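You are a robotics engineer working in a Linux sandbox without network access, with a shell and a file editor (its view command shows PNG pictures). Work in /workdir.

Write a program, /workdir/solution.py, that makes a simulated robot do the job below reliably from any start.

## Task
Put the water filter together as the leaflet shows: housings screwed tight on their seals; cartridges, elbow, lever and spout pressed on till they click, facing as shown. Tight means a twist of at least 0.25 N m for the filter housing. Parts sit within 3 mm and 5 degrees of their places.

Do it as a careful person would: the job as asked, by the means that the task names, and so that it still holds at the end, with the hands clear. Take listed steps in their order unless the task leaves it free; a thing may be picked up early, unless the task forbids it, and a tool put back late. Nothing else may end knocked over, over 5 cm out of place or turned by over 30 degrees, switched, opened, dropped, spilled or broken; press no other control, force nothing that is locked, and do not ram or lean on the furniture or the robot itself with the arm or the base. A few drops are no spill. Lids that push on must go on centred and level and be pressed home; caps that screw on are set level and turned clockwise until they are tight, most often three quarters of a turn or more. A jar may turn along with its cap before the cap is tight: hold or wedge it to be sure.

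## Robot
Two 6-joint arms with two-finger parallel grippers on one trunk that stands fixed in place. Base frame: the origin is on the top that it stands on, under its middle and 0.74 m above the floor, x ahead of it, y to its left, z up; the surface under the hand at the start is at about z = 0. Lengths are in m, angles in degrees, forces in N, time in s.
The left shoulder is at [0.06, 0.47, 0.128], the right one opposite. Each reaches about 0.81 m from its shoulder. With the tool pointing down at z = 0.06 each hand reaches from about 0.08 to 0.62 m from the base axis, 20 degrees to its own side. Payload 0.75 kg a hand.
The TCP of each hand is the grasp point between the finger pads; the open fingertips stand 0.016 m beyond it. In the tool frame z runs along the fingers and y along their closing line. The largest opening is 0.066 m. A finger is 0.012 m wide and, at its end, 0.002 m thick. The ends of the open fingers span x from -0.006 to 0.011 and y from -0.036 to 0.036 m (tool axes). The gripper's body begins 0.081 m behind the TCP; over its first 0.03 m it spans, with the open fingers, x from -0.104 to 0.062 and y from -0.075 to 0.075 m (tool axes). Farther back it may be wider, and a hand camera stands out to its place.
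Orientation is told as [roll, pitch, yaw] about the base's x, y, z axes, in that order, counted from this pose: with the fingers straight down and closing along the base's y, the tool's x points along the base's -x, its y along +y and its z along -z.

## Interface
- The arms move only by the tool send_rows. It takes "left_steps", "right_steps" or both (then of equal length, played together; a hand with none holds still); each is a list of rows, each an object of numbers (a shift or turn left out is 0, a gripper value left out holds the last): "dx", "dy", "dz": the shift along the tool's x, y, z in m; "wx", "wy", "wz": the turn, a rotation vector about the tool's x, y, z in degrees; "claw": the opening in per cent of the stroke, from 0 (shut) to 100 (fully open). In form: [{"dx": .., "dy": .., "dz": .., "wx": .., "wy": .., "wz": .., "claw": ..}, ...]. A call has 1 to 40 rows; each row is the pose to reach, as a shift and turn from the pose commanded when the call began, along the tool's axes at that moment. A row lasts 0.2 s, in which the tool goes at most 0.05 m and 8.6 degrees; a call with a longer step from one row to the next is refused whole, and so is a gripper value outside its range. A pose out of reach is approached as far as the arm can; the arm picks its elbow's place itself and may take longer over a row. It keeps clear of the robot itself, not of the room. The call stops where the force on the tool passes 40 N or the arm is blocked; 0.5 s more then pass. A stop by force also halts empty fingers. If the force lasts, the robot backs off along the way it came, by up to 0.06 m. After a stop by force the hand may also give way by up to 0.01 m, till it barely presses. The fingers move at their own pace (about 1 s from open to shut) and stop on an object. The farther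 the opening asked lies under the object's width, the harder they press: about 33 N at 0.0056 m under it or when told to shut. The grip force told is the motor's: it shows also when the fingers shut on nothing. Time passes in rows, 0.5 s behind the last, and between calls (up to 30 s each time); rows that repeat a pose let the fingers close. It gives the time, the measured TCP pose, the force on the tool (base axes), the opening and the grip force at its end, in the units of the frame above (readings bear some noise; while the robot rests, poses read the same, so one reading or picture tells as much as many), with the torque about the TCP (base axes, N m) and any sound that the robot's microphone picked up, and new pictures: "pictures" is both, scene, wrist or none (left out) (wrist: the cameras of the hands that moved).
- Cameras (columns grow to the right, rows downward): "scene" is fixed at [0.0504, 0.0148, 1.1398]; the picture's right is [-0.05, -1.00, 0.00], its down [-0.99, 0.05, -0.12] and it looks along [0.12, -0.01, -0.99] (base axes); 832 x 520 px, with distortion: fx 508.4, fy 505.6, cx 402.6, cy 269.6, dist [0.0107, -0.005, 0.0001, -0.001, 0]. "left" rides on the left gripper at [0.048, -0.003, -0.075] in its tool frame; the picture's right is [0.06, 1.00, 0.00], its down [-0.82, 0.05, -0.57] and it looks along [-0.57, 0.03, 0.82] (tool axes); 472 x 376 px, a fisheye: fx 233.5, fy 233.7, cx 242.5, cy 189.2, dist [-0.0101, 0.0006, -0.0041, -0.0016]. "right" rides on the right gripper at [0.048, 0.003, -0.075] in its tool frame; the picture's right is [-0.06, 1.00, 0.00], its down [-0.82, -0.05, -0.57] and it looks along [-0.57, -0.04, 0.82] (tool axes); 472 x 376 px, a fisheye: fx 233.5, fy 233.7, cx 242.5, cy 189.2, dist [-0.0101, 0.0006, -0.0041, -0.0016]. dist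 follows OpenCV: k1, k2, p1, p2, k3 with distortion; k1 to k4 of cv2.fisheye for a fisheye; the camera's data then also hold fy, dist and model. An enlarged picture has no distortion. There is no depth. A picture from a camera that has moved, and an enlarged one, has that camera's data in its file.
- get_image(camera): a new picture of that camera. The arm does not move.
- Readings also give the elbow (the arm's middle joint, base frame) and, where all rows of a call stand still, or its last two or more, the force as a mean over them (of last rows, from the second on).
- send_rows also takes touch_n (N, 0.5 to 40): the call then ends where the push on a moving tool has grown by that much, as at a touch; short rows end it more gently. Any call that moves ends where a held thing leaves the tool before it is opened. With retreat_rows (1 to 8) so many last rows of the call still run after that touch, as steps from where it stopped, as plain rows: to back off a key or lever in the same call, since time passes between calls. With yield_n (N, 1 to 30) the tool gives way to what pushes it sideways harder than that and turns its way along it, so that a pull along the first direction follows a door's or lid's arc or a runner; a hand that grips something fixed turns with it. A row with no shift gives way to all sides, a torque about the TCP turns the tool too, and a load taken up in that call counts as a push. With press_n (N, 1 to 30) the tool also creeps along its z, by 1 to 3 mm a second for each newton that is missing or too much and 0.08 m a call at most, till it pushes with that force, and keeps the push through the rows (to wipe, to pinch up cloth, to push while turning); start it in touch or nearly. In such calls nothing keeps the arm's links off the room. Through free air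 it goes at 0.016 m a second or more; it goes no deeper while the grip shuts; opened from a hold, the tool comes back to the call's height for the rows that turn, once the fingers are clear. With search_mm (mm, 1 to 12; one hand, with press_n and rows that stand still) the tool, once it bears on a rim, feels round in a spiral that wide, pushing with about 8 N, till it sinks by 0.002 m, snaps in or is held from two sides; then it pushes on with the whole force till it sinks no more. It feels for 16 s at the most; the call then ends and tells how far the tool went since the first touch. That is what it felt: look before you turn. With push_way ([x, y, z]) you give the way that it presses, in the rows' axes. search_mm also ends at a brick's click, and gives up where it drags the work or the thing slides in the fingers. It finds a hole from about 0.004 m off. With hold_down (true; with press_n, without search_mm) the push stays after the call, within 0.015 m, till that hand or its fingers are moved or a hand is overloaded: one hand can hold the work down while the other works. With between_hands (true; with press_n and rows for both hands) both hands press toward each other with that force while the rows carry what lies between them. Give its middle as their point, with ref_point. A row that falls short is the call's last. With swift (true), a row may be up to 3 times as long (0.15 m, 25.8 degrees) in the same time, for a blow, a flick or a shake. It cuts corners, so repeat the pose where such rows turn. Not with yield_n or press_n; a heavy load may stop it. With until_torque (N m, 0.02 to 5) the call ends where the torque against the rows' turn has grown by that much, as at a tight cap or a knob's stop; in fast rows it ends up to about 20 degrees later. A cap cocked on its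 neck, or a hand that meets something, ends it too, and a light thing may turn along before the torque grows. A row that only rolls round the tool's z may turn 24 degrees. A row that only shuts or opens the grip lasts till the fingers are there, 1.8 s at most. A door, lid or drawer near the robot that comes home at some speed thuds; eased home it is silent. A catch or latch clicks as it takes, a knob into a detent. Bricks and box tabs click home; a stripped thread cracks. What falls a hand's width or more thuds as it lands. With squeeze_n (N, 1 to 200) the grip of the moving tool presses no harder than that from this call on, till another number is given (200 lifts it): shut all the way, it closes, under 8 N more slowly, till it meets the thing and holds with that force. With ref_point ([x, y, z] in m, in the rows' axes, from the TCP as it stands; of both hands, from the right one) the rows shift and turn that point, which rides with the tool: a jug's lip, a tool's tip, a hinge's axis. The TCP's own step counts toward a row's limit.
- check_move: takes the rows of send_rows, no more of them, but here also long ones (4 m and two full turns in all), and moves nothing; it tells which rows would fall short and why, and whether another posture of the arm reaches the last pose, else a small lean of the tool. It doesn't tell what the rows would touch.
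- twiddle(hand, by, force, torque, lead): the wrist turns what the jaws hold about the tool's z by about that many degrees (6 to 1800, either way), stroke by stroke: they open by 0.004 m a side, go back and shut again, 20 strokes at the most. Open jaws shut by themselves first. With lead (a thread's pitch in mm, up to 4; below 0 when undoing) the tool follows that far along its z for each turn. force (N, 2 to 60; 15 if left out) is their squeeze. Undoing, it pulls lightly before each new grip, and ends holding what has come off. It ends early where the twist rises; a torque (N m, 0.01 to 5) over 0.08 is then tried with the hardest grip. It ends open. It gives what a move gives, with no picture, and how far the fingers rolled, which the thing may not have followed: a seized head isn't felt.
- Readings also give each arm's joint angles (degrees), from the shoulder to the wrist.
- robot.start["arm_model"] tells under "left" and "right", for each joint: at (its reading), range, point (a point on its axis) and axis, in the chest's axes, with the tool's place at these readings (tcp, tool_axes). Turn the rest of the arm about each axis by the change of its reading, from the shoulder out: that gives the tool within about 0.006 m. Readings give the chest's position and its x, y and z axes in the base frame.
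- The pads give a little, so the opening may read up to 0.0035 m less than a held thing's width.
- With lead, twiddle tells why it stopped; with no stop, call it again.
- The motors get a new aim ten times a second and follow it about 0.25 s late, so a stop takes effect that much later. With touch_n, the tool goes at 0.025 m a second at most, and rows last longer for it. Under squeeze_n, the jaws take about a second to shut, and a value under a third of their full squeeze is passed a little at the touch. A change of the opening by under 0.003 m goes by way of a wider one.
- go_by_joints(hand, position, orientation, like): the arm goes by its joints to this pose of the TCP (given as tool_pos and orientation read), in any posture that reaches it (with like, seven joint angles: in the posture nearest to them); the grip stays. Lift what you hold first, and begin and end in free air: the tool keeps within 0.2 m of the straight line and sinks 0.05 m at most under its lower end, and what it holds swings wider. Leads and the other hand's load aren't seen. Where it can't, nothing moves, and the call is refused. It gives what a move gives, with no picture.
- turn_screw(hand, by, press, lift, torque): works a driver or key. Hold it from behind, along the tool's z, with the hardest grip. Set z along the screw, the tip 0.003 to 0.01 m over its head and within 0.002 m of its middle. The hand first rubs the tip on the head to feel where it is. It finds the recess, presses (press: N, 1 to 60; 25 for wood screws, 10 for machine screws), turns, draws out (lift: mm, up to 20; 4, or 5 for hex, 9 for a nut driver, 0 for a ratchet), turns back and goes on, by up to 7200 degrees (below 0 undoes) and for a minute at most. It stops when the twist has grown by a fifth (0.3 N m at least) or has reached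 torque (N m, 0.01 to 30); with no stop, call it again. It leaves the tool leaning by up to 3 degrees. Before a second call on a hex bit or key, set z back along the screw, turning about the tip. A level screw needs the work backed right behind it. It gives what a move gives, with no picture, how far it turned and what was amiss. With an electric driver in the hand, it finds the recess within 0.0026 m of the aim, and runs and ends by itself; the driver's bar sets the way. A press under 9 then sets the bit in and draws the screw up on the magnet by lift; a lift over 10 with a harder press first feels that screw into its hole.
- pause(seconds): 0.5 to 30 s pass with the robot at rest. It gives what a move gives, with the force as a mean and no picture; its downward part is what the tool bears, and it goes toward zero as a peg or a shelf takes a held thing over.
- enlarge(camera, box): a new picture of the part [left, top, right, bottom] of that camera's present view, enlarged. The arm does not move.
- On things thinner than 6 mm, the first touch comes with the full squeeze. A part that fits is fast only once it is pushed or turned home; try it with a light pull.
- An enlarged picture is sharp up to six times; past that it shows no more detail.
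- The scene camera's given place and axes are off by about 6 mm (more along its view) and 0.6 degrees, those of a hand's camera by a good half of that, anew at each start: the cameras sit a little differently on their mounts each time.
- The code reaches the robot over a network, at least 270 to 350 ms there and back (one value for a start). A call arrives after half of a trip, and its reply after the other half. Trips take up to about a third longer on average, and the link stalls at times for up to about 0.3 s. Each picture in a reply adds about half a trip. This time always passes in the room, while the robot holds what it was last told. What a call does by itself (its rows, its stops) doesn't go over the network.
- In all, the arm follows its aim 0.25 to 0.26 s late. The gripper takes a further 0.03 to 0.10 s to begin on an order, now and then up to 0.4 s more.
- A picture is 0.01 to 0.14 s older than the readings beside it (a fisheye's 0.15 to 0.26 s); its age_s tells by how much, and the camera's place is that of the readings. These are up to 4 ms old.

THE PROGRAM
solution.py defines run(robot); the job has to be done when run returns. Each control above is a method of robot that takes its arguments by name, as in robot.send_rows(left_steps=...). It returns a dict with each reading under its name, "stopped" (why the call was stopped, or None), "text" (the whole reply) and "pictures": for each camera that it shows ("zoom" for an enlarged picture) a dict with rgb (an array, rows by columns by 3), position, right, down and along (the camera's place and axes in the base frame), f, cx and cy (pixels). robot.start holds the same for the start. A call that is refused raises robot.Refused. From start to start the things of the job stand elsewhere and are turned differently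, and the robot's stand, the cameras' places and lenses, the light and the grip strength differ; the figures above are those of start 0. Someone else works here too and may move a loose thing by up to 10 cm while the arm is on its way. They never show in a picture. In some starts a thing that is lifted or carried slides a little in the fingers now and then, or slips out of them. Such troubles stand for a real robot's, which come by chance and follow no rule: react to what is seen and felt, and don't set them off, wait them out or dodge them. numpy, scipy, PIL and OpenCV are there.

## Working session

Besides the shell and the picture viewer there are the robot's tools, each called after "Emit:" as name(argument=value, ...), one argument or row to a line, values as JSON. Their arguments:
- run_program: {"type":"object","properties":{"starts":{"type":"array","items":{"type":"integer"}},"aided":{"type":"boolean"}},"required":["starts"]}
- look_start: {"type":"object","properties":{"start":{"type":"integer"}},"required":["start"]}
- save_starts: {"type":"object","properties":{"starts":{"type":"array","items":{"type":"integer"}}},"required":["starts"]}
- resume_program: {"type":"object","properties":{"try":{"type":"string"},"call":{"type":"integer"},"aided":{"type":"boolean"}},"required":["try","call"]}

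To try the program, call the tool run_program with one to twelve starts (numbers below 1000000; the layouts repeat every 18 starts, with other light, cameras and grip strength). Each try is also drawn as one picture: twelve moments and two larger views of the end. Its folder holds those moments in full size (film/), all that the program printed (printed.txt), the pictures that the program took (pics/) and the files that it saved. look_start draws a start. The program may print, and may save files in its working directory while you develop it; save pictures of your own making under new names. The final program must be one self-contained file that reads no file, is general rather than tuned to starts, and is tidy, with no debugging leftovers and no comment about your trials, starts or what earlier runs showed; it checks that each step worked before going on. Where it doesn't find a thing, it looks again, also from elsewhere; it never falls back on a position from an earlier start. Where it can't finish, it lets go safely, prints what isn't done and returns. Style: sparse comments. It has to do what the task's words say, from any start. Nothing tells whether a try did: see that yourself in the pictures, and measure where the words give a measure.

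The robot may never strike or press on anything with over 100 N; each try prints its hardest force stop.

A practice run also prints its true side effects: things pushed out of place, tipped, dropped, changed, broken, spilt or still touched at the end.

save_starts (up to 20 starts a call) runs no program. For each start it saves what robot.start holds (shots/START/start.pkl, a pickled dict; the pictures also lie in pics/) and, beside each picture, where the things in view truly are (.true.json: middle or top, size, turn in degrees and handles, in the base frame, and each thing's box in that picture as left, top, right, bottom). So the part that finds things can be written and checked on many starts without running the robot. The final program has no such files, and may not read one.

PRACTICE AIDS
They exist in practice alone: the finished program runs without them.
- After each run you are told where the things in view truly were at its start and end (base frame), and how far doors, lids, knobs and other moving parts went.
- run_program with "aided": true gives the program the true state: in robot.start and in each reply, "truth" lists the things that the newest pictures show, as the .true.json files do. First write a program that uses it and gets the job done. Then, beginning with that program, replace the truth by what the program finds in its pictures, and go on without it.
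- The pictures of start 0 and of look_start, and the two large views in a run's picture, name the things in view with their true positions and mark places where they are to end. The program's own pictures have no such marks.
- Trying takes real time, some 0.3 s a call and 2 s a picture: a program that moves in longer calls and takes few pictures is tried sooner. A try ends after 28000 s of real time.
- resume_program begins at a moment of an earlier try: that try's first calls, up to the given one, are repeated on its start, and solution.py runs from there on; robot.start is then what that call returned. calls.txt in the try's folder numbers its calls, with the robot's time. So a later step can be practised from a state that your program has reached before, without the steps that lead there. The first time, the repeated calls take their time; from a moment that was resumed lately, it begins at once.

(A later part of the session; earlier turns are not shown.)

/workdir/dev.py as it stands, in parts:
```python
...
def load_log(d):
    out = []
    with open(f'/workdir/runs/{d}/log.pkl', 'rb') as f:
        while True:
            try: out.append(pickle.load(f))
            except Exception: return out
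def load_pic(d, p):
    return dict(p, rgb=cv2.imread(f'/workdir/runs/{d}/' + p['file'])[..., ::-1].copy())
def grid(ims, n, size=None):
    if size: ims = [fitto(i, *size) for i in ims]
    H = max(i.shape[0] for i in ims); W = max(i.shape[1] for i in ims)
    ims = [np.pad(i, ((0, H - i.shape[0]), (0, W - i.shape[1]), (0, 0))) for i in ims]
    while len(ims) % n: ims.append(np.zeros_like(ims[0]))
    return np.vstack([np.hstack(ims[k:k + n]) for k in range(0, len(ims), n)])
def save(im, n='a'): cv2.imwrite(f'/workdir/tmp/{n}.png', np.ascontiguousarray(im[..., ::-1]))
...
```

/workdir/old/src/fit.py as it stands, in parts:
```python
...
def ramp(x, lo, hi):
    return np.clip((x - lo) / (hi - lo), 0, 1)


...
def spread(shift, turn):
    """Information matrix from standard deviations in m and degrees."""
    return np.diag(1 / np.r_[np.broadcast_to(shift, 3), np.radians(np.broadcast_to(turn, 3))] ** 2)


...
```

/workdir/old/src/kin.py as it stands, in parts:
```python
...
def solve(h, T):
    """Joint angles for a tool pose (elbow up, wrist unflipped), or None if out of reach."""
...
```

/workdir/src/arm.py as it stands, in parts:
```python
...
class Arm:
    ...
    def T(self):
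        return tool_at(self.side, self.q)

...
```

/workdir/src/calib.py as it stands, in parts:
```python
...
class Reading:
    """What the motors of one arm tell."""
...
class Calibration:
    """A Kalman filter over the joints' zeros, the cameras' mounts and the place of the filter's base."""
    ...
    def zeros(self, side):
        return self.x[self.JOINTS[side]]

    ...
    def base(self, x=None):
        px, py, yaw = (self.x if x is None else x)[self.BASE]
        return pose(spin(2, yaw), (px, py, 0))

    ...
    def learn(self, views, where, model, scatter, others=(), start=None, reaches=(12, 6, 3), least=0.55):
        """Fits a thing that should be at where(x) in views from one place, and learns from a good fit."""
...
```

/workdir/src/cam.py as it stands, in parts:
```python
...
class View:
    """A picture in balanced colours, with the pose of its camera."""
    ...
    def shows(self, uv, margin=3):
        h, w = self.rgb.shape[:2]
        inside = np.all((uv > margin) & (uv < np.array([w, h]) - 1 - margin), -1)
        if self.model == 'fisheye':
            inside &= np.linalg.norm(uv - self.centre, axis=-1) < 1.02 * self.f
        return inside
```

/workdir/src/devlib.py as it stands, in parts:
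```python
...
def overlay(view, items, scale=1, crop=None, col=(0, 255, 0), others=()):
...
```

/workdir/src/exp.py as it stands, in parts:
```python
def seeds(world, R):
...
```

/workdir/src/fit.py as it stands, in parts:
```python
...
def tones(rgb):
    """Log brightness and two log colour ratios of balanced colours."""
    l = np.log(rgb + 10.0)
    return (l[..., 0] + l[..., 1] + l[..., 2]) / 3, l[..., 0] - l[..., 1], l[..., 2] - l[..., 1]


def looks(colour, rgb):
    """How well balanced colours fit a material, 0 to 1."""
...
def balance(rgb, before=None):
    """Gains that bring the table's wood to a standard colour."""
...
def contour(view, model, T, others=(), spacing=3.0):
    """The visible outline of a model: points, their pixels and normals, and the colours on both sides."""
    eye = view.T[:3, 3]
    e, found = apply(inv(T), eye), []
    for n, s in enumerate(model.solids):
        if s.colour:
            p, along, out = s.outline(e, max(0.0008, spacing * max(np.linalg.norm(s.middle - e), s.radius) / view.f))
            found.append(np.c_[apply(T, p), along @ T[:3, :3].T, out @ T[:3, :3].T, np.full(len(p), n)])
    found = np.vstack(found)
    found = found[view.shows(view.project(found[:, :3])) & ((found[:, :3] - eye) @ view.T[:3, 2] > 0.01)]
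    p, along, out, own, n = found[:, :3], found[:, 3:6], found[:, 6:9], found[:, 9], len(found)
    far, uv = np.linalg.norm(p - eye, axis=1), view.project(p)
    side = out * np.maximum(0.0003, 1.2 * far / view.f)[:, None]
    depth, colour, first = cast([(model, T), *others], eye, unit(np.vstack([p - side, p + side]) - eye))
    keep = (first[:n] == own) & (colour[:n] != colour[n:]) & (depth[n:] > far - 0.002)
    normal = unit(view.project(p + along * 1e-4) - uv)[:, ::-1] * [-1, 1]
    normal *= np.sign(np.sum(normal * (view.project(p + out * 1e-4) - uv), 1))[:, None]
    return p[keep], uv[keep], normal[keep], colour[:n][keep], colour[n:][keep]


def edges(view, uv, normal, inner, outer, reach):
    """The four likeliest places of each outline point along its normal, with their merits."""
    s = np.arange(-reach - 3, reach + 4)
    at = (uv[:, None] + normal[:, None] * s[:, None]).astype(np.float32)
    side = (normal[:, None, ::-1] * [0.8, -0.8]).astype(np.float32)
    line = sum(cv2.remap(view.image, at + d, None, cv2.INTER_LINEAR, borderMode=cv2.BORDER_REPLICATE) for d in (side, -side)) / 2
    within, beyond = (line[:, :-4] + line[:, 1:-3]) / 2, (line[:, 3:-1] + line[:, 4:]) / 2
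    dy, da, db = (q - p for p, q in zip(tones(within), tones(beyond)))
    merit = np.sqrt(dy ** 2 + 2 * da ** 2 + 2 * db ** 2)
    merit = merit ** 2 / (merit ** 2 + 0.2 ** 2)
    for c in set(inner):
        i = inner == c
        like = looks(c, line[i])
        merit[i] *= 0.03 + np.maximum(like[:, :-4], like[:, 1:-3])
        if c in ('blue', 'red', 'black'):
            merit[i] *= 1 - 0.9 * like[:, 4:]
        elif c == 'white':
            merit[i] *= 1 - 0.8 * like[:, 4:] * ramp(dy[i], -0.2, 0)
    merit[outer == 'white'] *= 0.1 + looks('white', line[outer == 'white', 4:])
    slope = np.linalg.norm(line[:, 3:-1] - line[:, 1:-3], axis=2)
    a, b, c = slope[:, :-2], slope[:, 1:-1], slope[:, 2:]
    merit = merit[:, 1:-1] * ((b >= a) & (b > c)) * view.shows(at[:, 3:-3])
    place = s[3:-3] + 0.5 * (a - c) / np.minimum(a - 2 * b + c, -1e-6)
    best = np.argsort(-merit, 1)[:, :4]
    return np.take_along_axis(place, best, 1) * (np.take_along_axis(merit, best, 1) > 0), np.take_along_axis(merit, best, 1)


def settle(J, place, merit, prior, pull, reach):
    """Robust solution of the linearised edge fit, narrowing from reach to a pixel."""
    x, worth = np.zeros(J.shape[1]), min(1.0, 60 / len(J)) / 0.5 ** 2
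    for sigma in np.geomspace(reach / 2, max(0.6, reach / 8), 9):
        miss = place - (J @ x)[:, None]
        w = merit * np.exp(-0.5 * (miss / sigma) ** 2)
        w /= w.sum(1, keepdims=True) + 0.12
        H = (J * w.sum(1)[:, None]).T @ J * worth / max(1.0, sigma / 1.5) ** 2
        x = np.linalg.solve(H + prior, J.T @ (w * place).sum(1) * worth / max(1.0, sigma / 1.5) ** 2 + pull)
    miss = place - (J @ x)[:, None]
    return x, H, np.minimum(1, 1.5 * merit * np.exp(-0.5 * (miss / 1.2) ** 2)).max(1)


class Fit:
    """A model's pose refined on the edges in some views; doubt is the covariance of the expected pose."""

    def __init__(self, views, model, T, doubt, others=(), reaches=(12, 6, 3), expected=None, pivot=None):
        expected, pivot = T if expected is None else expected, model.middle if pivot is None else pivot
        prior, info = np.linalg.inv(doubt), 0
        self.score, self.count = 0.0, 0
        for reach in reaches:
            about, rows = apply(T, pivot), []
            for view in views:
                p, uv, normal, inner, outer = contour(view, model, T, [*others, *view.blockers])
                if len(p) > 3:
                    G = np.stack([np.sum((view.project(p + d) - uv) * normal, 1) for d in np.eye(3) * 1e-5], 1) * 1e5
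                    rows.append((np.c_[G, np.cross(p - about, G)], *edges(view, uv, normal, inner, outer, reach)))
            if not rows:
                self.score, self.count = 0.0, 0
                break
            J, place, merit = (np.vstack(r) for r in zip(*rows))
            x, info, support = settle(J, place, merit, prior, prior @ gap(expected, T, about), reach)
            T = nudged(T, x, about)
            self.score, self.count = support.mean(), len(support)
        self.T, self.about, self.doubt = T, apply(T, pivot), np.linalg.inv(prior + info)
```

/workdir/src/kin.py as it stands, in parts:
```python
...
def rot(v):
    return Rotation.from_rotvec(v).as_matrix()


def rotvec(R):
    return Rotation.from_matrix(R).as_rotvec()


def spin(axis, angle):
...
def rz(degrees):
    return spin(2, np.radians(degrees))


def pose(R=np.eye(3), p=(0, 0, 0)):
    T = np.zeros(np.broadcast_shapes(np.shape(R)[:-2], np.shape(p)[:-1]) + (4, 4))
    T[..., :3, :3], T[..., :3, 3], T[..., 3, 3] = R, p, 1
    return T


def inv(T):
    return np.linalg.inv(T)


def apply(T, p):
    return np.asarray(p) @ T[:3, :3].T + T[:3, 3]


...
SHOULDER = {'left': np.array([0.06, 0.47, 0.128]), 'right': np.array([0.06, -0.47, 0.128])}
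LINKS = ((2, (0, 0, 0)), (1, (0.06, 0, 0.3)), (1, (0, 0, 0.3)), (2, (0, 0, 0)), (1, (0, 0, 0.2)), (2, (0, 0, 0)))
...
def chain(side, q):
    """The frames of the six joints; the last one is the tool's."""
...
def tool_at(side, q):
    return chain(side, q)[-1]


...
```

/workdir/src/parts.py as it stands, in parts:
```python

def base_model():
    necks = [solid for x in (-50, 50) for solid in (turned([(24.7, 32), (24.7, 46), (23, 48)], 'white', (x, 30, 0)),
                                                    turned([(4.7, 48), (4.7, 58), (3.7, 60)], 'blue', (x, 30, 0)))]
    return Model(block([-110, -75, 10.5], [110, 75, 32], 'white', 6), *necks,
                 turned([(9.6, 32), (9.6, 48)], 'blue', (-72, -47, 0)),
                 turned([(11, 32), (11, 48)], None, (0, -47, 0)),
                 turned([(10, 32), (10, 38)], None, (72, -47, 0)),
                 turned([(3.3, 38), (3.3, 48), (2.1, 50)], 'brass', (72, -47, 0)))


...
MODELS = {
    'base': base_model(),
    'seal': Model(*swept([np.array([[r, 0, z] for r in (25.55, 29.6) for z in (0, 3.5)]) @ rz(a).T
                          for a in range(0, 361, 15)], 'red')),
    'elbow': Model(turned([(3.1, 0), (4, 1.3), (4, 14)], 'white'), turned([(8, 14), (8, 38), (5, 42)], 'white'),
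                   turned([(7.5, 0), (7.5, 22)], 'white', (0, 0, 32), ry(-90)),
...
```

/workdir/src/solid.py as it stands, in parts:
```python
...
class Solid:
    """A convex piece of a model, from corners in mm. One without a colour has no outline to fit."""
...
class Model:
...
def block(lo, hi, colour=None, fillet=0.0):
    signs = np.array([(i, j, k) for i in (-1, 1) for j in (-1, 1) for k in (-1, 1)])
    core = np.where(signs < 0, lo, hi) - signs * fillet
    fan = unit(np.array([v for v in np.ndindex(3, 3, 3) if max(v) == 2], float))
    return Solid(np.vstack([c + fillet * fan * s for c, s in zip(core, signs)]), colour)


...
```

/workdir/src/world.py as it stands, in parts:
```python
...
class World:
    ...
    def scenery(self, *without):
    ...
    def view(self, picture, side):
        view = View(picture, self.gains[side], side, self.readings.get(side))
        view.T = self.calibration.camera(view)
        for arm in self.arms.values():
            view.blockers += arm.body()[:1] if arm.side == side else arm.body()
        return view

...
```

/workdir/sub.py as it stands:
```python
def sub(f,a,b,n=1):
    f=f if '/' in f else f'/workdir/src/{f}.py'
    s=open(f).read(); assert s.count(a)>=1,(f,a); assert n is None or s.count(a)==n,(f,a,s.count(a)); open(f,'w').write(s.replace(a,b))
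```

```bash
cd /workdir
python - <<'E'
from sub import sub
s=open('src/fit.py').read(); a=s.index('def settle'); b=s.index('class Fit')
s=s[:a]+'''def settle(J, place, merit, prior, pull, reach):
    """Robust solution of the linearised edge fit, narrowing from reach to a pixel."""
    x, blur = np.zeros(6), np.hypot(0.45, 0.00025 * np.linalg.norm(J[:, :3], axis=1))
    for width in np.geomspace(reach / 2, max(0.6, reach / 8), 9):
        miss = place - (J @ x)[:, None]
        w = merit * np.exp(-0.5 * (miss / np.maximum(width, 1.3 * blur)[:, None]) ** 2)
        w *= (min(1.0, 40 / len(J)) / np.maximum(blur, width / 3) ** 2 / (w.sum(1) + 0.12))[:, None]
        H = (J * w.sum(1)[:, None]).T @ J
        x = np.linalg.solve(H + prior, J.T @ (w * place).sum(1) + pull)
    miss = (place - (J @ x)[:, None]) / (2.2 * blur[:, None])
    return x, H, np.minimum(1, 1.5 * merit * np.exp(-0.5 * miss ** 2)).max(1)


'''+s[b:]
open('src/fit.py','w').write(s)
sub('fit','self.T, self.about, self.doubt = T, apply(T, pivot), np.linalg.inv(prior + info)','self.T, self.about, self.doubt = T, apply(T, pivot), np.linalg.inv(prior + info)')
E
cat > t4.py <<'E'
import os; os.environ['MODS']='kin cam solid parts fit calib arm grasp world exp'
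from dev import *
class Dummy:
    def __init__(s,start): s.start=start
out={}
for st in (17,5,12):
    d=f'009_start{st}'; L=load_log(d); w=World(Dummy(L[0])); R=Dummy(0)
    for l in L:
        if l.get('truth'): R.seen=l['truth']; seeds(w,R)
    cal=w.calibration; cal.x[30:32]=[t['centre'] for t in L[0]['truth'] if 'foot' in t['name']][0][:2]; obs=[]
    for rnd in range(2):
      obs=[]; note=None
      if rnd: cal.P=cal.P+Calibration().P*0.02*np.r_[np.ones(30),0,0,0]
      for l in L:
        if l['call']=='note': note=l; continue
        for side in SHOULDER:
            if side+'_tool_pos' in l: w.readings[side]=Reading(side,l)
        if l['call'] in('get_image','enlarge'):
            side=l['args']['camera']; side=None if side=='scene' else side
            p=load_pic(d,list(l['pics'].values())[0])
            if l['call']=='get_image': w.gains[side]=balance(p['rgb'],w.gains.get(side))
            v=w.view(p,side); base=[t for t in w.things if t.kind=='base'][0]; others=w.scenery(base)
            if rnd==0:
                if l['call']=='get_image': cal.learn([v],cal.base,base.model,spread(0.002,0.5),others,reaches=(40,20,10,5,3))
            else:
                f=Fit([v],base.model,cal.base(),spread(0.01,2),others,reaches=(24,12,6,3,3))
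                obs.append(dict(side=side,reading=v.reading,told=v.told,rel=inv(v.T)@f.T,R=v.T[:3,:3],doubt=f.doubt,score=f.score,count=f.count,zoom=l['call']=='enlarge',note=note,l=l,d=d))
    out[st]=(cal.x,[dict(o,reading=o['reading'] and dict(o['reading'].__dict__)) for o in obs]); print(st,np.percentile([o['score'] for o in obs],[0,10,50]).round(2),len(obs))
pickle.dump(out,open('tmp/cal2.pkl','wb'))
E
OMP_NUM_THREADS=1 python t4.py
cat > t5.py <<'E'
from dev import *
from scipy.optimize import least_squares
out=pickle.load(open('tmp/cal2.pkl','rb'))
def loads(h,q):
    F=np.array(chain(h,q)); P=F[:,:3,3]; A=np.array([f[:3,a] for f,(a,_) in zip(F,LINKS)])
    ms=[(0.8,(P[1]+P[2])/2,1),(0.8,P[2]+0.6*(P[4]-P[2]),2),(0.9,apply(F[5],[-0.01,0,-0.11]),5)]
    return np.array([sum(A[j]@np.cross(c-P[j],[0,0,-9.81*m]) for m,c,k in ms if k>=j) for j in range(6)])
def vgap(A,B,p):
    D=A@inv(B); return np.c_[np.einsum('nij,j->ni',D[:,:3,:3],p)+D[:,:3,3]-p,rotvec(D[:,:3,:3])]
for st,(x0,allobs) in out.items():
  for h in SHOULDER:
    obs=[o for o in allobs if o['side']==h and o['score']>0.7 and o['count']>60]
    q=np.array([o['reading']['q'] for o in obs]); tau=np.array([loads(h,k) for k in q]); rub=np.array([o['note']['rubbing'] for o in obs])
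    X0=np.array([inv(o['reading']['T'])@o['told'] for o in obs]); rel=np.array([o['rel'] for o in obs])
    W=np.array([np.linalg.cholesky(np.linalg.inv(o['doubt']+spread(0.0003,0.08))).T for o in obs])
    def res(x,mode,raw=False):
        B=pose(spin(2,x0[32]+np.radians(x[14])),[x0[30]+x[12]/1000,x0[31]+x[13]/1000,0]); dq=x[:6]+0*q
        if 't' in mode: dq=dq+x[15:21]*tau
        if 'r' in mode: dq=dq+x[21:27]*rub
        if 'b' in mode: dq=dq+x[27:33]*np.tanh(tau/0.05)
        if 's' in mode: dq=dq+x[33:39]*(q-q.mean(0))
        if 'h' in mode: dq=dq+x[39:45]*np.sin(q)+x[45:51]*np.cos(q)
        C=tool_at(h,q+np.radians(dq))@X0@pose(rot(np.radians(x[9:12])),x[6:9]/1000)
        e=vgap(C@rel,np.broadcast_to(B,rel.shape),apply(B,MODELS['base'].middle))
        if raw: return e*[1e3,1e3,1e3,57.3,57.3,57.3]
        return np.r_[np.einsum('nij,nj->ni',W,e).ravel(),x[:6]/[1,1,1,3,3,3],x[6:9]/3,x[9:12]/0.3,x[12:15]/[3,3,1],x[15:]/0.7]
    for mode in ('','t','r','b','s','h'):
        r=least_squares(res,np.zeros(51),args=(mode,),loss='soft_l1',max_nfev=20); x=r.x
        print(st,h[0],mode,len(obs),'cost %.0f'%r.cost,np.round(np.sqrt((res(x,mode,True)**2).mean(0)),2),end=' ')
        print('off',np.round(x[:6],1),'cam',np.round(x[6:12],1)) if mode=='' else print(np.round(x[{'t':slice(15,21),'r':slice(21,27),'b':slice(27,33),'s':slice(33,39),'h':slice(39,51)}[mode]],2))
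E
OMP_NUM_THREADS=1 python t5.py | sed 's/  */ /g'
```

```text
17 [0.52 0.75 0.93] 92
5 [0.63 0.76 0.91] 92
12 [0.5  0.87 0.97] 92
17 l 42 cost 838 [ 3.82 13.71 5.47 0.59 0.84 0.41] off [ 1.7 0. -0.2 -2.1 1.6 -0.8] cam [-1. -1.6 -4.1 0.1 0.2 0.1]
17 l t 42 cost 822 [ 3.77 13.57 4.83 0.6 0.82 0.42] [ 0. -0.04 -0.1 -0.38 -0.13 0.26]
17 l r 42 cost 829 [ 3.88 13.65 5.49 0.58 0.84 0.41] [0.04 0.05 0. 0.07 0. 0.01]
17 l b 42 cost 831 [ 3.77 13.66 5.16 0.6 0.83 0.41] [-0. 0.04 -0.09 -0.09 -0.03 0.03]
17 l s 42 cost 827 [ 3.8 13.83 4.99 0.58 0.82 0.42] [ 0.27 0.22 0.29 0.11 0.2 -0.03]
17 l h 42 cost 817 [ 3.81 13.74 5.03 0.57 0.81 0.41] [ 0.29 0.15 -0.15 0.19 -0.07 -0.06 -0.02 0.68 -0.15 -0.1 -0.24 -0.09]
17 r 45 cost 290 [0.7 1.24 1.78 0.51 0.39 0.22] off [ 0.7 0.4 0.5 -3.4 -1. 0.2] cam [-0.1 -0.9 1.7 -0.1 -0. -0.1]
17 r t 45 cost 257 [0.67 1.22 1.35 0.46 0.42 0.21] [ 0. 0.06 0.11 -0.08 -0.17 -0.09]
17 r r 45 cost 271 [0.65 1.23 1.61 0.5 0.39 0.21] [ 0.02 0.06 -0.05 0.04 0. -0.04]
17 r b 45 cost 239 [0.67 1.14 1.32 0.48 0.41 0.21] [ 0. 0.34 0.17 -0.04 -0.01 0.01]
17 r s 45 cost 258 [0.64 1.3 1.57 0.44 0.41 0.21] [-0.12 0.13 -0.24 0.01 -0.23 -0.02]
17 r h 45 cost 226 [0.64 1.2 1.38 0.41 0.4 0.21] [-0.05 -0.24 -0.57 -0.03 0.01 -0.01 0.21 1. 0.6 -0.16 0.38 0.02]
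5 l 43 cost 515 [1.54 4.83 2.21 1.15 0.4 0.22] off [ 0.2 0. -0.1 0.8 1.7 0.3] cam [ 1.2 1.7 -2. -0.2 0.1 0. ]
5 l t 43 cost 511 [1.51 4.76 2.4 1.16 0.39 0.22] [-0. -0.01 -0.1 0.07 0.13 -0.01]
5 l r 43 cost 513 [1.52 4.85 2.18 1.15 0.4 0.22] [-0. 0.03 0. -0.01 0. 0.01]
5 l b 43 cost 514 [1.5 4.84 2.23 1.15 0.4 0.22] [-0. -0.05 -0.04 0.01 -0.01 0.01]
5 l s 43 cost 510 [1.41 4.8 2.16 1.15 0.41 0.23] [ 0.16 0.18 0.18 -0.03 0.08 0. ]
5 l h 43 cost 505 [1.42 4.75 2.12 1.15 0.41 0.22] [ 0.15 0.16 -0.1 -0.04 0.29 0.02 0.1 0.21 -0.16 -0.08 0.01 0.06]
5 r 44 cost 141 [0.64 0.78 1.11 0.22 0.28 0.16] off [ 1. 0.6 -0.1 -2.7 0.4 -0.6] cam [ 0.1 1.8 1.1 0.4 -0.1 -0. ]
5 r t 44 cost 134 [0.65 0.78 1.02 0.22 0.29 0.16] [ 0. 0.01 0.03 -0.03 -0.12 0.18]
5 r r 44 cost 137 [0.61 0.79 1.12 0.22 0.28 0.16] [ 0.01 0. 0. 0. -0.02 -0. ]
5 r b 44 cost 128 [0.65 0.78 0.93 0.21 0.28 0.16] [ 0. 0.19 -0.02 0. -0.01 0. ]
5 r s 44 cost 133 [0.64 0.79 1.06 0.22 0.28 0.16] [-0.07 0.02 -0.03 -0.02 -0.08 0.01]
5 r h 44 cost 125 [0.65 0.78 0.96 0.21 0.29 0.16] [-0.08 -0.09 -0.16 -0.01 -0.09 0.01 0.07 0.42 0.11 -0. 0.07 -0.07]
12 l 40 cost 190 [1.56 1.78 1.18 0.46 0.29 0.11] off [-0.8 0.4 -0. 1.8 -2.1 -0.4] cam [ 0.8 -1.1 0.2 -0. -0.2 -0.1]
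12 l t 40 cost 187 [1.57 1.78 1.18 0.45 0.3 0.11] [ 0. 0.01 -0.07 0.03 0.01 -0.12]
12 l r 40 cost 187 [1.53 1.82 1.15 0.46 0.29 0.11] [ 0. 0.01 -0.01 0.01 -0.02 -0. ]
12 l b 40 cost 189 [1.56 1.79 1.18 0.46 0.29 0.11] [-0. 0.11 0.01 0.02 0.01 -0.01]
12 l s 40 cost 186 [1.56 1.81 1.21 0.43 0.31 0.11] [-0.03 0.07 -0.06 -0.06 -0.02 0.02]
12 l h 40 cost 185 [1.53 1.8 1.18 0.43 0.32 0.11] [-0.02 0.16 -0.17 -0.06 0.12 0.05 -0.06 0.46 0.07 -0.04 0.11 0.03]
12 r 45 cost 123 [0.45 0.98 0.65 0.23 0.27 0.11] off [-0.4 0.3 0.1 -0.9 0.6 2.2] cam [ 0.8 -1.9 -0.6 -0. 0.1 0.1]
12 r t 45 cost 116 [0.43 0.98 0.56 0.24 0.26 0.11] [-0. -0. 0.01 -0.12 -0.03 0.05]
12 r r 45 cost 122 [0.46 0.97 0.65 0.23 0.27 0.11] [-0.01 -0. -0.01 -0. -0.01 0.02]
12 r b 45 cost 118 [0.44 0.98 0.57 0.24 0.27 0.11] [-0. 0. 0.03 -0.04 -0.01 0.01]
12 r s 45 cost 118 [0.44 0.98 0.6 0.24 0.25 0.11] [-0.06 -0.04 -0.03 0.06 -0.03 -0. ]
12 r h 45 cost 115 [0.44 0.98 0.58 0.24 0.25 0.11] [-0.05 -0.04 0.08 0.08 -0.14 -0.02 0.06 -0.11 0. 0.01 -0.02 -0.02]
```

```bash
cd /workdir
python - <<'E'
s=open('t5.py').read()
s=s[:s.index("    for mode in ('','t'")]+'''    x=least_squares(res,np.zeros(51),args=('',),loss='cauchy',max_nfev=40).x; e=res(x,'',True)
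    print(st,h,'mad',np.round(1.48*np.median(np.abs(e),0),2),'zoom',np.round(1.48*np.median(np.abs(e[[o['zoom'] for o in obs]]),0),2),np.round(x[:6],1))
    for i in np.argsort(-np.linalg.norm(e*[1,1,1,2,2,2],axis=1))[:5]:
        o=obs[i]; print('   ',np.round(e[i],1),'zoom' if o['zoom'] else '',round(o['score'],2),o['count'],np.degrees(q[i]).round(),tau[i][1:5].round(1),'dist %.2f'%np.linalg.norm(o['rel'][:3,3]))
        if np.linalg.norm(e[i][:3])>4.5 and len(ims)<12:
            p=load_pic(o['d'],list(o['l']['pics'].values())[0]); v=View(p,np.ones(3)); ims.append(overlay(v,[(MODELS['base'],v.T@o['rel'])],2,20))
save(grid(ims,4,(350,350)))
'''
open('t6.py','w').write(s.replace('for st,(x0','ims=[]\nfor st,(x0'))
E
OMP_NUM_THREADS=1 python t6.py | sed 's/  */ /g'
```

```text
17 left mad [1.7 1.95 0.81 0.4 0.25 0.22] zoom [5.42 7.69 5.44 0.27 1.02 0.31] [ 1.2 -0.2 -0. -2.1 1.5 -0.6]
 [ 2.6 -48.8 -14. 1.2 0.5 -0.9] 0.71 133 [ 3. -27. 149. -65. 83. 96.] [ 1.7 3.4 0.6 -0.4] dist 0.50
 [-11.3 -37.7 -14. 0.3 -1.2 0.4] 0.75 154 [-16. -9. 129. -62. 76. 111.] [ 3.8 3.5 0.6 -0.3] dist 0.44
 [-16.6 -34.5 -11.3 0. -2.4 1.6] 0.73 168 [-20. 10. 115. -63. 81. 80.] [ 5.6 3.3 0.6 -0.4] dist 0.40
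 [ -9. -33.3 -12.2 0.1 -1.2 0.6] zoom 0.75 248 [-16. -9. 129. -62. 76. 111.] [ 3.8 3.5 0.6 -0.3] dist 0.44
 [ -4.3 -29.4 -16.8 0.3 -0.2 -0.1] zoom 0.75 289 [ 14. -21. 138. -57. 96. -57.] [ 2.3 3.4 0.6 -0.4] dist 0.55
17 right mad [0.53 1.13 0.74 0.55 0.35 0.25] zoom [0.53 0.98 0.7 0.38 0.22 0.2 ] [ 0.7 0.4 0.5 -3.4 -1. 0.2]
 [-0.2 -3.6 -6. -0.4 -0.1 -0.4] 0.96 152 [ 98. -66. 129. -20. 73. 4.] [-0.9 4.2 0.2 0.6] dist 0.50
 [-1.8 -4.4 -4.6 -0.5 0.1 -0.1] zoom 0.99 324 [ 98. -66. 129. -20. 73. 4.] [-0.9 4.2 0.2 0.6] dist 0.50
 [-1.8 2.2 -5.4 0.7 0.2 0.4] 0.93 143 [ 12. -46. 106. 39. 101. 113.] [ 0.1 3.7 -0.4 0.3] dist 0.56
 [ 0.2 0.9 -5.3 0.9 -0.1 0.1] 0.94 138 [ 30. -36. 93. 29. 99. -46.] [ 1.1 3.7 -0.4 0.4] dist 0.56
 [-0.3 2.9 -3.3 1.1 -0.2 0.1] 0.98 149 [ 1. -21. 121. 51. 93. -19.] [ 2.9 3.9 -0.6 -0.1] dist 0.47
5 left mad [0.33 0.73 0.53 0.43 0.27 0.11] zoom [0.7 3.89 0.68 0.34 0.2 0.12] [ 0.2 -0. -0.1 0.8 1.7 0.3]
 [ 0.2 -17.9 -1.8 2.4 -0.5 0.7] 0.78 165 [ 5. -68. 146. -51. 85. 101.] [-1.1 4.1 0.7 0.2] dist 0.45
 [ -0.1 -15.2 -0.2 2.2 0.2 -0.3] 0.78 182 [ -4. -13. 124. -52. 84. 53.] [ 3.5 3.8 0.6 -0.2] dist 0.41
 [ 7.6 -6.6 -10.9 -0.2 0.4 -0.1] zoom 0.82 334 [-106. -34. 88. 26. 103. -99.] [ 1.1 3.5 -0.3 0.3] dist 0.58
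 [ 6. -6.9 -9.3 -1.4 -0.4 -0.3] 0.84 140 [-106. -34. 88. 26. 103. -99.] [ 1.1 3.5 -0.3 0.3] dist 0.58
 [ -0.6 -10. -1. 2.1 0.5 -0.5] zoom 0.7 359 [ -9. -15. 129. -55. 77. -133.] [ 3.2 3.6 0.6 -0.3] dist 0.37
5 right mad [0.47 0.53 0.54 0.26 0.27 0.17] zoom [0.54 0.67 0.6 0.19 0.15 0.11] [ 1. 0.6 -0.1 -2.7 0.4 -0.6]
 [ 1.7 2.1 -4.5 0.2 0.2 0.3] 0.91 148 [ 103. -28. 99. -28. 80. -149.] [2.3 4.1 0.3 0.3] dist 0.54
 [ 0.8 2.2 -3.6 0.1 0.4 -0.2] 0.89 132 [ 23. -73. 141. 42. 72. -92.] [-1.3 4.2 -0.5 0.4] dist 0.55
 [-1.8 1.7 -1.5 0.3 0.5 0.1] 0.91 149 [ 11. 5. 98. 55. 93. -23.] [ 5.7 3.9 -0.7 -0.2] dist 0.49
 [-1.5 0.8 -2.3 -0.4 0.3 -0.3] zoom 0.98 323 [ 23. -73. 141. 42. 72. -92.] [-1.3 4.2 -0.5 0.4] dist 0.55
 [ 1.1 0.7 -2.2 -0.4 -0.3 -0.1] 0.84 149 [112. -9. 80. -35. 94. 94.] [4.3 4. 0.5 0.2] dist 0.53
12 left mad [0.57 0.36 0.52 0.53 0.34 0.07] zoom [0.6 0.56 0.33 0.49 0.35 0.06] [-0.8 0.4 0. 1.8 -2.1 -0.4]
 [-9.6 -7.8 -6.5 -0.8 -0.2 0.1] zoom 0.71 414 [ -28. 40. 58. -53. 96. -104.] [ 8.8 3.8 0.6 -0.2] dist 0.34
 [-1.4 -7.8 -1.3 1.5 0.5 -0.2] zoom 0.71 348 [-41. 7. 87. -35. 72. 126.] [6.2 4.2 0.5 0.1] dist 0.36
 [-0.5 -0.1 1.6 -0.9 0.3 -0. ] 0.91 225 [-37. 12. 80. -37. 79. -19.] [6.7 4.3 0.4 0.2] dist 0.37
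 [-0.2 -0.3 -0.5 -0.8 0.2 -0.2] 0.87 225 [-33. 30. 63. -44. 91. 38.] [ 8.3 4.1 0.6 -0. ] dist 0.34
 [ 0.8 0.5 0.3 -0.7 0.2 0.3] 0.89 233 [ -28. 40. 58. -53. 96. -104.] [ 8.8 3.8 0.6 -0.2] dist 0.33
12 right mad [0.42 0.58 0.41 0.13 0.24 0.1 ] zoom [0.47 0.47 0.37 0.12 0.15 0.1 ] [-0.4 0.3 0.1 -0.9 0.6 2.2]
 [-1.5 -4.8 0.1 0.7 -0.1 -0.1] zoom 0.88 359 [ -5. -15. 146. 68. 75. -148.] [ 2.6 3. -0.6 -0.5] dist 0.36
 [ 0.5 -1.4 -1.4 0.6 -0.4 -0.1] 0.97 155 [ 17. -31. 100. 32. 93. -92.] [ 1.9 4. -0.5 0.2] dist 0.51
 [-0.4 -1.9 -0.1 0.7 0. 0.1] zoom 0.97 343 [ 17. -31. 100. 32. 93. -92.] [ 1.9 4. -0.5 0.2] dist 0.51
 [-0.8 1.5 -1.5 -0.1 0. 0.1] 0.98 174 [-15. -10. 133. 58. 89. -7.] [ 3.4 3.3 -0.6 -0.4] dist 0.42
 [ 1. 1. -1.1 0.3 0.1 -0. ] 0.98 168 [ 109. -51. 128. -38. 78. -112.] [0.2 4.2 0.4 0.3] dist 0.47
```

View /workdir/tmp/a.png

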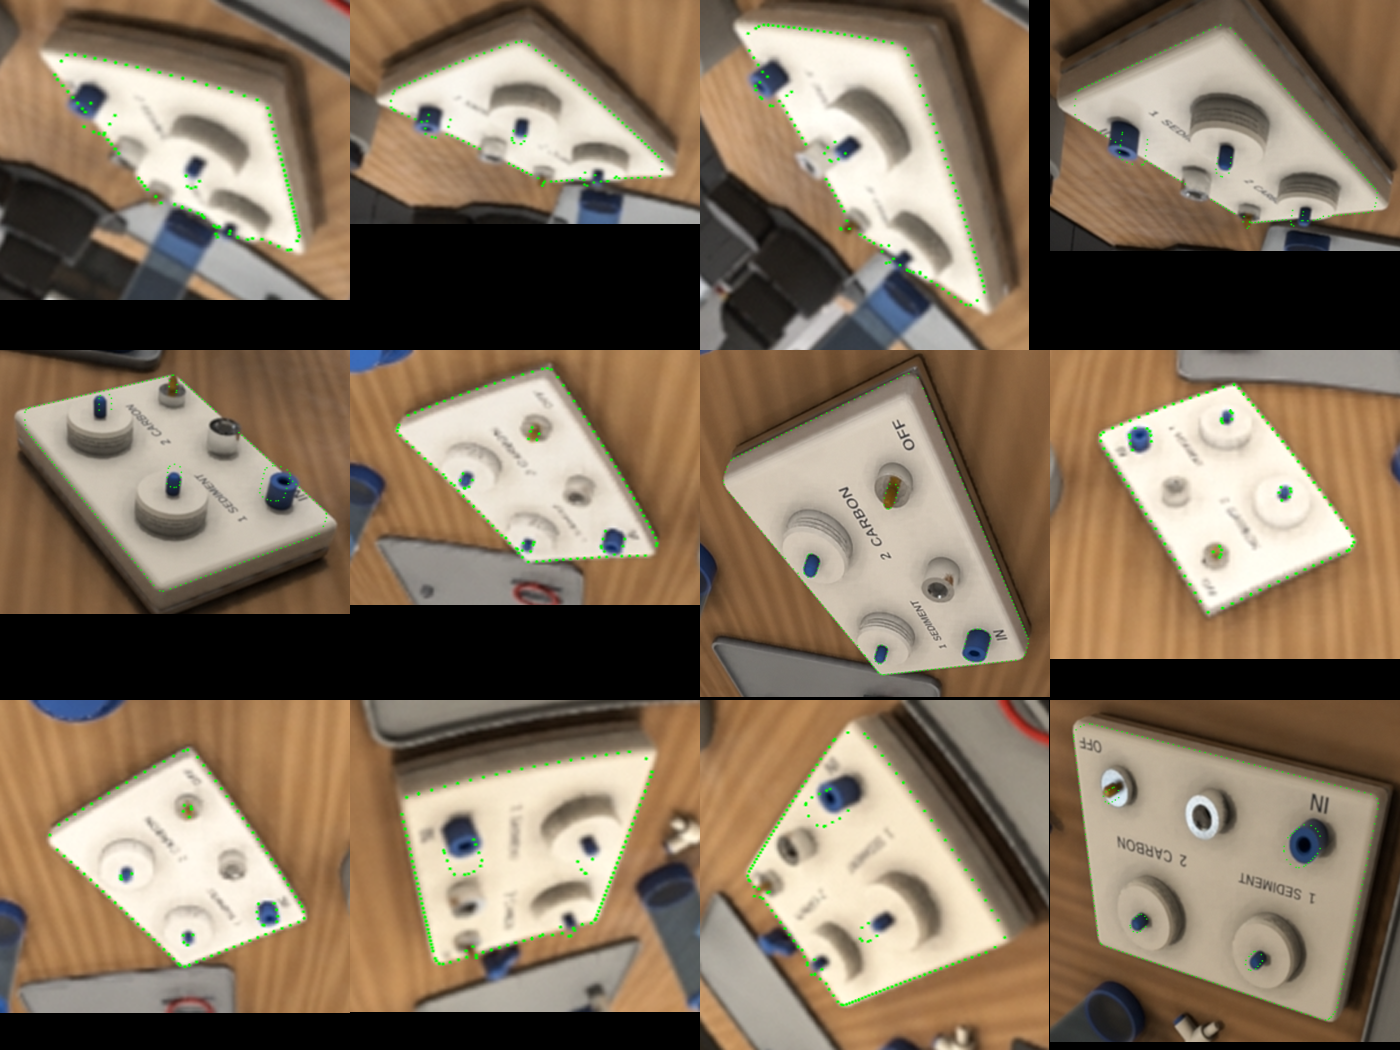

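```bash
cd /workdir
python - <<'E'
from sub import sub
sub('parts',"""    return Model(block([-110, -75, 10.5], [110, 75, 32], 'white', 6), *necks,""",
"""    top = [rz(a) @ [r, 0, z] + (np.sign(rz(a + 1)[:, 0]) * [104, 69, 0]) for r, z in TOP for a in (0, 30, 60, 88, 90, 120, 150, 178, 180, 210, 240, 268, 270, 300, 330, 358)]
    return Model(Solid(top, 'white'), block([-110, -75, 0], [110, 75, 31], None, 6), *necks,""")
sub('parts',"def base_model():","import os\nTOP = [(6 * np.sin(a), 26 + 6 * np.cos(a)) for a in np.radians(np.linspace(1, float(os.environ.get('CUT', 55)), 4))]\n\n\ndef base_model():")
s=open('t6.py').read()
s=s[:s.index("    for i in np.argsort")].replace("e=res(x,'',True)","e=res(x,'',True); ok=tau[:,1]>2.5; e=e[ok]; obs=[o for o,k in zip(obs,ok) if k]").replace("np.round(x[:6],1))","'max',np.round(np.abs(e).max(0),1),'cam',np.round(x[6:9],1),np.round(1000*(x0[30:32]-TR[st])+x[12:14],1))")
open('t7.py','w').write(s.replace('ims=[]','TR={17:[0.199,-0.02],5:[0.24,0.062],12:[0.283,-0.063]}'))
E
for c in 40 55 70; do echo CUT $c; CUT=$c OMP_NUM_THREADS=1 python t4.py; CUT=$c OMP_NUM_THREADS=1 python t7.py | sed 's/  */ /g'; done
```

```text
CUT 40
17 [0.73 0.82 0.87] 92
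5 [0.62 0.74 0.84] 92
12 [0.62 0.72 0.84] 92
17 left mad [0.83 1.83 1.57 0.29 0.28 0.21] zoom [0.69 1.43 1.49 0.21 0.29 0.1 ] max [2.6 5.5 5. 0.7 0.8 0.6] cam [-0.6 -3.8 1.7] [-4.9 -1.9]
17 right mad [0.85 1.49 1.8 0.79 0.36 0.34] zoom [0.54 0.61 1.45 0.8 0.23 0.24] max [ 8.9 10.8 3.9 2.4 1.4 0.8] cam [ 0.3 -3.8 8.4] [-3.9 -3.4]
5 left mad [0.55 0.88 1.51 0.34 0.37 0.15] zoom [0.52 0.96 1.58 0.61 0.18 0.11] max [1.9 2.7 3. 0.7 1. 0.4] cam [ 1.2 -0.9 3.5] [-5.5 1.7]
5 right mad [0.73 2.32 1.84 0.47 0.35 0.29] zoom [0.48 0.76 2.76 0.91 0.36 0.25] max [ 3.2 17.3 7. 2.5 1.3 0.6] cam [-0.1 -1. 7.9] [-5.6 -1.8]
12 left mad [0.86 1.36 1.63 0.22 0.39 0.12] zoom [0.62 1.39 1.12 0.21 0.36 0.12] max [2.3 4.3 4.4 1. 1.2 0.5] cam [ 0.8 -4.2 6.8] [-0.3 -1.4]
12 right mad [2.86 3.09 2.17 0.7 0.5 0.23] zoom [2.56 1.88 1. 0.75 0.32 0.25] max [ 6.9 15.1 9.2 2.5 2.1 0.9] cam [ 0.9 -3.4 6.1] [-2.1 -5.5]
CUT 55
17 [0.76 0.85 0.9 ] 92
5 [0.62 0.76 0.86] 92
12 [0.63 0.74 0.88] 92
17 left mad [0.73 1.01 0.98 0.2 0.18 0.16] zoom [0.73 1.83 0.88 0.14 0.22 0.14] max [2.3 4.2 2.5 0.7 0.6 0.4] cam [-0.7 -2.7 -0.9] [-3.9 -3. ]
17 right mad [0.58 0.7 1.03 0.65 0.33 0.33] zoom [0.4 0.61 1.12 0.71 0.23 0.29] max [ 9.6 11.6 4.3 2.4 1. 0.6] cam [ 0.3 -1.8 4.5] [-2.2 -3.9]
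5 left mad [0.47 0.75 0.55 0.34 0.25 0.09] zoom [0.51 0.88 1.04 0.35 0.15 0.05] max [1.4 3.2 1.9 1.1 0.7 0.4] cam [ 1.5 1. -0. ] [-4.3 2.1]
5 right mad [0.61 1.7 1.21 0.56 0.39 0.2 ] zoom [0.59 1.13 2.07 0.74 0.3 0.23] max [20.7 32.1 10.8 2.3 1.2 0.7] cam [0.1 0.9 4.8] [-4.1 -1.4]
12 left mad [0.74 1.27 0.72 0.26 0.29 0.14] zoom [0.49 1.21 0.61 0.2 0.22 0.11] max [3.4 3.9 4.3 0.6 0.8 0.5] cam [ 0.9 -2.1 2.4] [1. 0.2]
12 right mad [2.25 3.26 1.17 0.61 0.63 0.14] zoom [1.83 1.98 0.59 0.61 0.63 0.15] max [ 6.7 15.6 8.5 2.3 1.5 0.8] cam [ 0.7 -1.7 3.1] [-2.1 -4.6]
CUT 70
17 [0.73 0.85 0.91] 92
5 [0.63 0.77 0.86] 92
12 [0.65 0.74 0.88] 92
17 left mad [0.76 0.91 0.97 0.15 0.17 0.15] zoom [0.22 0.86 1. 0.09 0.15 0.13] max [4.1 3.6 3.5 0.7 1.5 0.4] cam [-0.7 -1.9 -2.8] [-2.9 -3.3]
17 right mad [0.57 0.56 0.85 0.75 0.45 0.32] zoom [0.52 0.79 0.98 0.59 0.44 0.27] max [ 9. 11.5 3.9 2.2 0.9 0.5] cam [ 0.4 -1.5 2.8] [-1.2 -3.3]
5 left mad [0.47 0.64 0.4 0.4 0.17 0.08] zoom [0.44 0.53 0.56 0.43 0.06 0.05] max [1.3 2.6 1.7 1. 0.5 0.4] cam [ 1.8 1.9 -2.2] [-3.6 2.2]
5 right mad [1.18 2.16 1.33 0.39 0.26 0.14] zoom [1.49 2.43 0.97 0.54 0.21 0.24] max [19.5 30.2 9.1 2. 1. 0.6] cam [0.1 1.5 2.8] [-3.6 -1.6]
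12 left mad [0.68 1.1 0.78 0.34 0.3 0.09] zoom [0.5 0.47 0.76 0.38 0.31 0.09] max [5.6 4.3 3.5 0.7 0.6 0.5] cam [ 1. -1.5 0.7] [1.2 0.9]
12 right mad [1.54 2.92 1.39 0.66 0.66 0.2 ] zoom [0.65 1.74 1.51 0.66 0.74 0.28] max [ 5.5 15. 6.1 2.5 1.5 0.9] cam [ 0.6 -2.2 1.7] [ 0.1 -4.4]
```

```bash
cd /workdir
python - <<'E'
from sub import sub
sub('parts',"""    return Model(Solid(top, 'white'), block([-110, -75, 0], [110, 75, 31], None, 6), *necks,""","""    return Model(Solid(top, 'white top'), block([-110, -75, 10.5], [110, 75, 31.9], 'white', 6), *necks,""")
sub('parts',"(23, 48)], 'white', (x, 30, 0))","(23, 48)], 'white top', (x, 30, 0))")
s=open('src/fit.py').read(); a=s.index('def edges'); b=s.index('def settle')
s=s[:a]+'''def edges(view, uv, normal, inner, outer, reach):
    """The four likeliest places of each outline point along its normal, with their merits."""
    s = np.arange(-reach - 3, reach + 4)
    at = (uv[:, None] + normal[:, None] * s[:, None]).astype(np.float32)
    side = (normal[:, None, ::-1] * [0.8, -0.8]).astype(np.float32)
    line = sum(cv2.remap(view.image, at + d, None, cv2.INTER_LINEAR, borderMode=cv2.BORDER_REPLICATE) for d in (side, -side)) / 2
    within, beyond = (line[:, :-4] + line[:, 1:-3]) / 2, (line[:, 3:-1] + line[:, 4:]) / 2
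    dy, da, db = (q - p for p, q in zip(tones(within), tones(beyond)))
    merit = np.sqrt(dy ** 2 + 2 * da ** 2 + 2 * db ** 2)
    merit = merit ** 2 / (merit ** 2 + 0.2 ** 2)
    for c in set(inner):
        i = inner == c
        like, alone = looks(c, line[i]), (outer[i] != c)[:, None]
        merit[i] *= 0.03 + np.maximum(like[:, :-4], like[:, 1:-3])
        if c in ('blue', 'red', 'black'):
            merit[i] *= 1 - 0.9 * like[:, 4:] * alone
        elif c == 'white':
            merit[i] *= 1 - 0.8 * like[:, 4:] * ramp(dy[i], -0.2, 0)
    i = (outer == 'white') & (inner != 'white')
    merit[i] *= 0.1 + looks('white', line[i, 4:])
    slope = np.linalg.norm(line[:, 3:-1] - line[:, 1:-3], axis=2)
    a, b, c = slope[:, :-2], slope[:, 1:-1], slope[:, 2:]
    merit = merit[:, 1:-1] * ((b >= a) & (b > c)) * view.shows(at[:, 3:-3])
    place = s[3:-3] + 0.5 * (a - c) / np.minimum(a - 2 * b + c, -1e-6)
    best = np.argsort(-merit, 1)[:, :4]
    return np.take_along_axis(place * (merit > 0), best, 1), np.take_along_axis(merit, best, 1)


'''+s[b:]
open('src/fit.py','w').write(s)
sub('fit',"    return p[keep], uv[keep], normal[keep], colour[:n][keep], colour[n:][keep]","    colour = np.char.replace(colour, ' top', '') if n else colour\n    return p[keep], uv[keep], normal[keep], colour[:n][keep], colour[n:][keep]")
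sub('fit',"def settle(J, place, merit, prior, pull, reach):","def settle(J, crease, place, merit, prior, pull, reach):")
sub('fit',"np.hypot(0.45, 0.00025 * np.linalg.norm(J[:, :3], axis=1))","np.hypot(0.45, np.where(crease, CREASE, 0.00025) * np.linalg.norm(J[:, :3], axis=1))")
sub('fit',"np.cross(p - about, G)], *edges","np.cross(p - about, G)], inner == outer, *edges")
sub('fit',"J, place, merit = (np.vstack(r) for r in zip(*rows))\n            x, info, support = settle(J, place, merit, prior,","x, info, support = settle(*map(np.concatenate, zip(*rows)), prior,")
sub('fit',"def settle","import os\nCREASE = float(os.environ.get('CREASE', 0.0012))\ndef settle")
sub('fit',"np.minimum(1, 1.5 * merit * np.exp(-0.5 * miss ** 2)).max(1)","np.minimum(1, 1.5 * merit * np.exp(-0.5 * miss ** 2)).max(1)[~crease]")
E
sed -i 's/spread(0.01,2),others,reaches=(24,12,6,3,3)/spread(0.006,1.5),others,reaches=(12,6,3,3)/' t4.py
for c in 55 70; do echo CUT $c; CUT=$c OMP_NUM_THREADS=1 python t4.py; CUT=$c OMP_NUM_THREADS=1 python t7.py | sed 's/  */ /g'; done
```

```text
CUT 55
17 [0.48 0.75 0.92] 92
5 [0.66 0.79 0.91] 92
12 [0.69 0.87 0.96] 92
17 left mad [0.51 1.04 0.67 0.18 0.12 0.1 ] zoom [0.29 0.48 0.87 0.12 0.11 0.09] max [1.5 3.6 4.6 1.1 0.9 0.3] cam [-0.6 -2.2 -2.2] [-1.9 -2.4]
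17 right mad [0.63 0.81 0.51 0.67 0.39 0.26] zoom [0.27 0.76 0.43 0.66 0.37 0.25] max [1.9 2.2 2.8 1.4 0.9 0.5] cam [-0. -1. 2.1] [-0.3 -3.8]
5 left mad [0.39 0.6 0.89 0.27 0.14 0.05] zoom [0.57 0.42 0.98 0.28 0.03 0.04] max [1.2 1.6 1.8 0.7 0.6 0.7] cam [ 1.6 1.4 -1. ] [-2.5 2.6]
5 right mad [0.44 0.6 0.62 0.22 0.26 0.12] zoom [0.62 0.62 0.46 0.18 0.17 0.11] max [1.2 1.8 1.9 0.4 0.7 0.3] cam [0.1 1.6 2. ] [-1.8 -0.7]
12 left mad [0.42 0.62 0.54 0.29 0.24 0.09] zoom [0.53 0.49 0.53 0.1 0.25 0.07] max [1.1 1.6 1.7 0.7 0.6 0.3] cam [ 0.7 -1.7 1.2] [3.8 1.6]
12 right mad [0.35 0.38 0.43 0.11 0.35 0.11] zoom [0.28 0.54 0.78 0.13 0.17 0.11] max [1.5 4.7 1.4 0.8 0.7 0.4] cam [ 0.9 -2.1 0. ] [ 2.6 -2.3]
CUT 70
17 [0.48 0.75 0.92] 92
5 [0.66 0.79 0.91] 92
12 [0.69 0.86 0.97] 92
17 left mad [0.88 0.83 0.58 0.27 0.13 0.11] zoom [0.51 1.8 0.66 0.18 0.05 0.12] max [4.6 4.8 4.3 1.6 1.7 0.8] cam [-0.5 -2. -2.7] [-1.5 -2.7]
17 right mad [0.65 0.73 0.43 0.75 0.39 0.24] zoom [0.27 0.16 0.4 0.65 0.41 0.22] max [1.6 2.2 2.5 1.1 0.9 0.5] cam [-0.1 -1. 1.9] [-0. -3.8]
5 left mad [0.43 0.33 0.53 0.29 0.16 0.07] zoom [0.42 0.31 0.23 0.16 0.07 0.05] max [1.7 4.8 1.8 1.5 0.5 0.7] cam [ 1.6 1.6 -1.7] [-2.3 2.8]
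5 right mad [0.43 0.43 0.45 0.23 0.23 0.15] zoom [0.71 0.78 0.63 0.17 0.19 0.11] max [0.9 1.3 1.7 0.4 0.7 0.4] cam [0.1 1.8 1.4] [-1.7 -0.7]
12 left mad [0.42 0.48 0.31 0.42 0.28 0.09] zoom [0.65 0.47 0.39 0.35 0.34 0.05] max [1.1 1.2 1.2 0.8 0.6 0.3] cam [ 0.9 -1.5 0.8] [4. 1.7]
12 right mad [0.31 0.61 0.39 0.2 0.33 0.1 ] zoom [0.41 0.75 0.32 0.31 0.13 0.1 ] max [0.9 2.6 1.6 0.4 0.7 0.3] cam [ 0.8 -2. -0.5] [ 2.9 -2.4]
```

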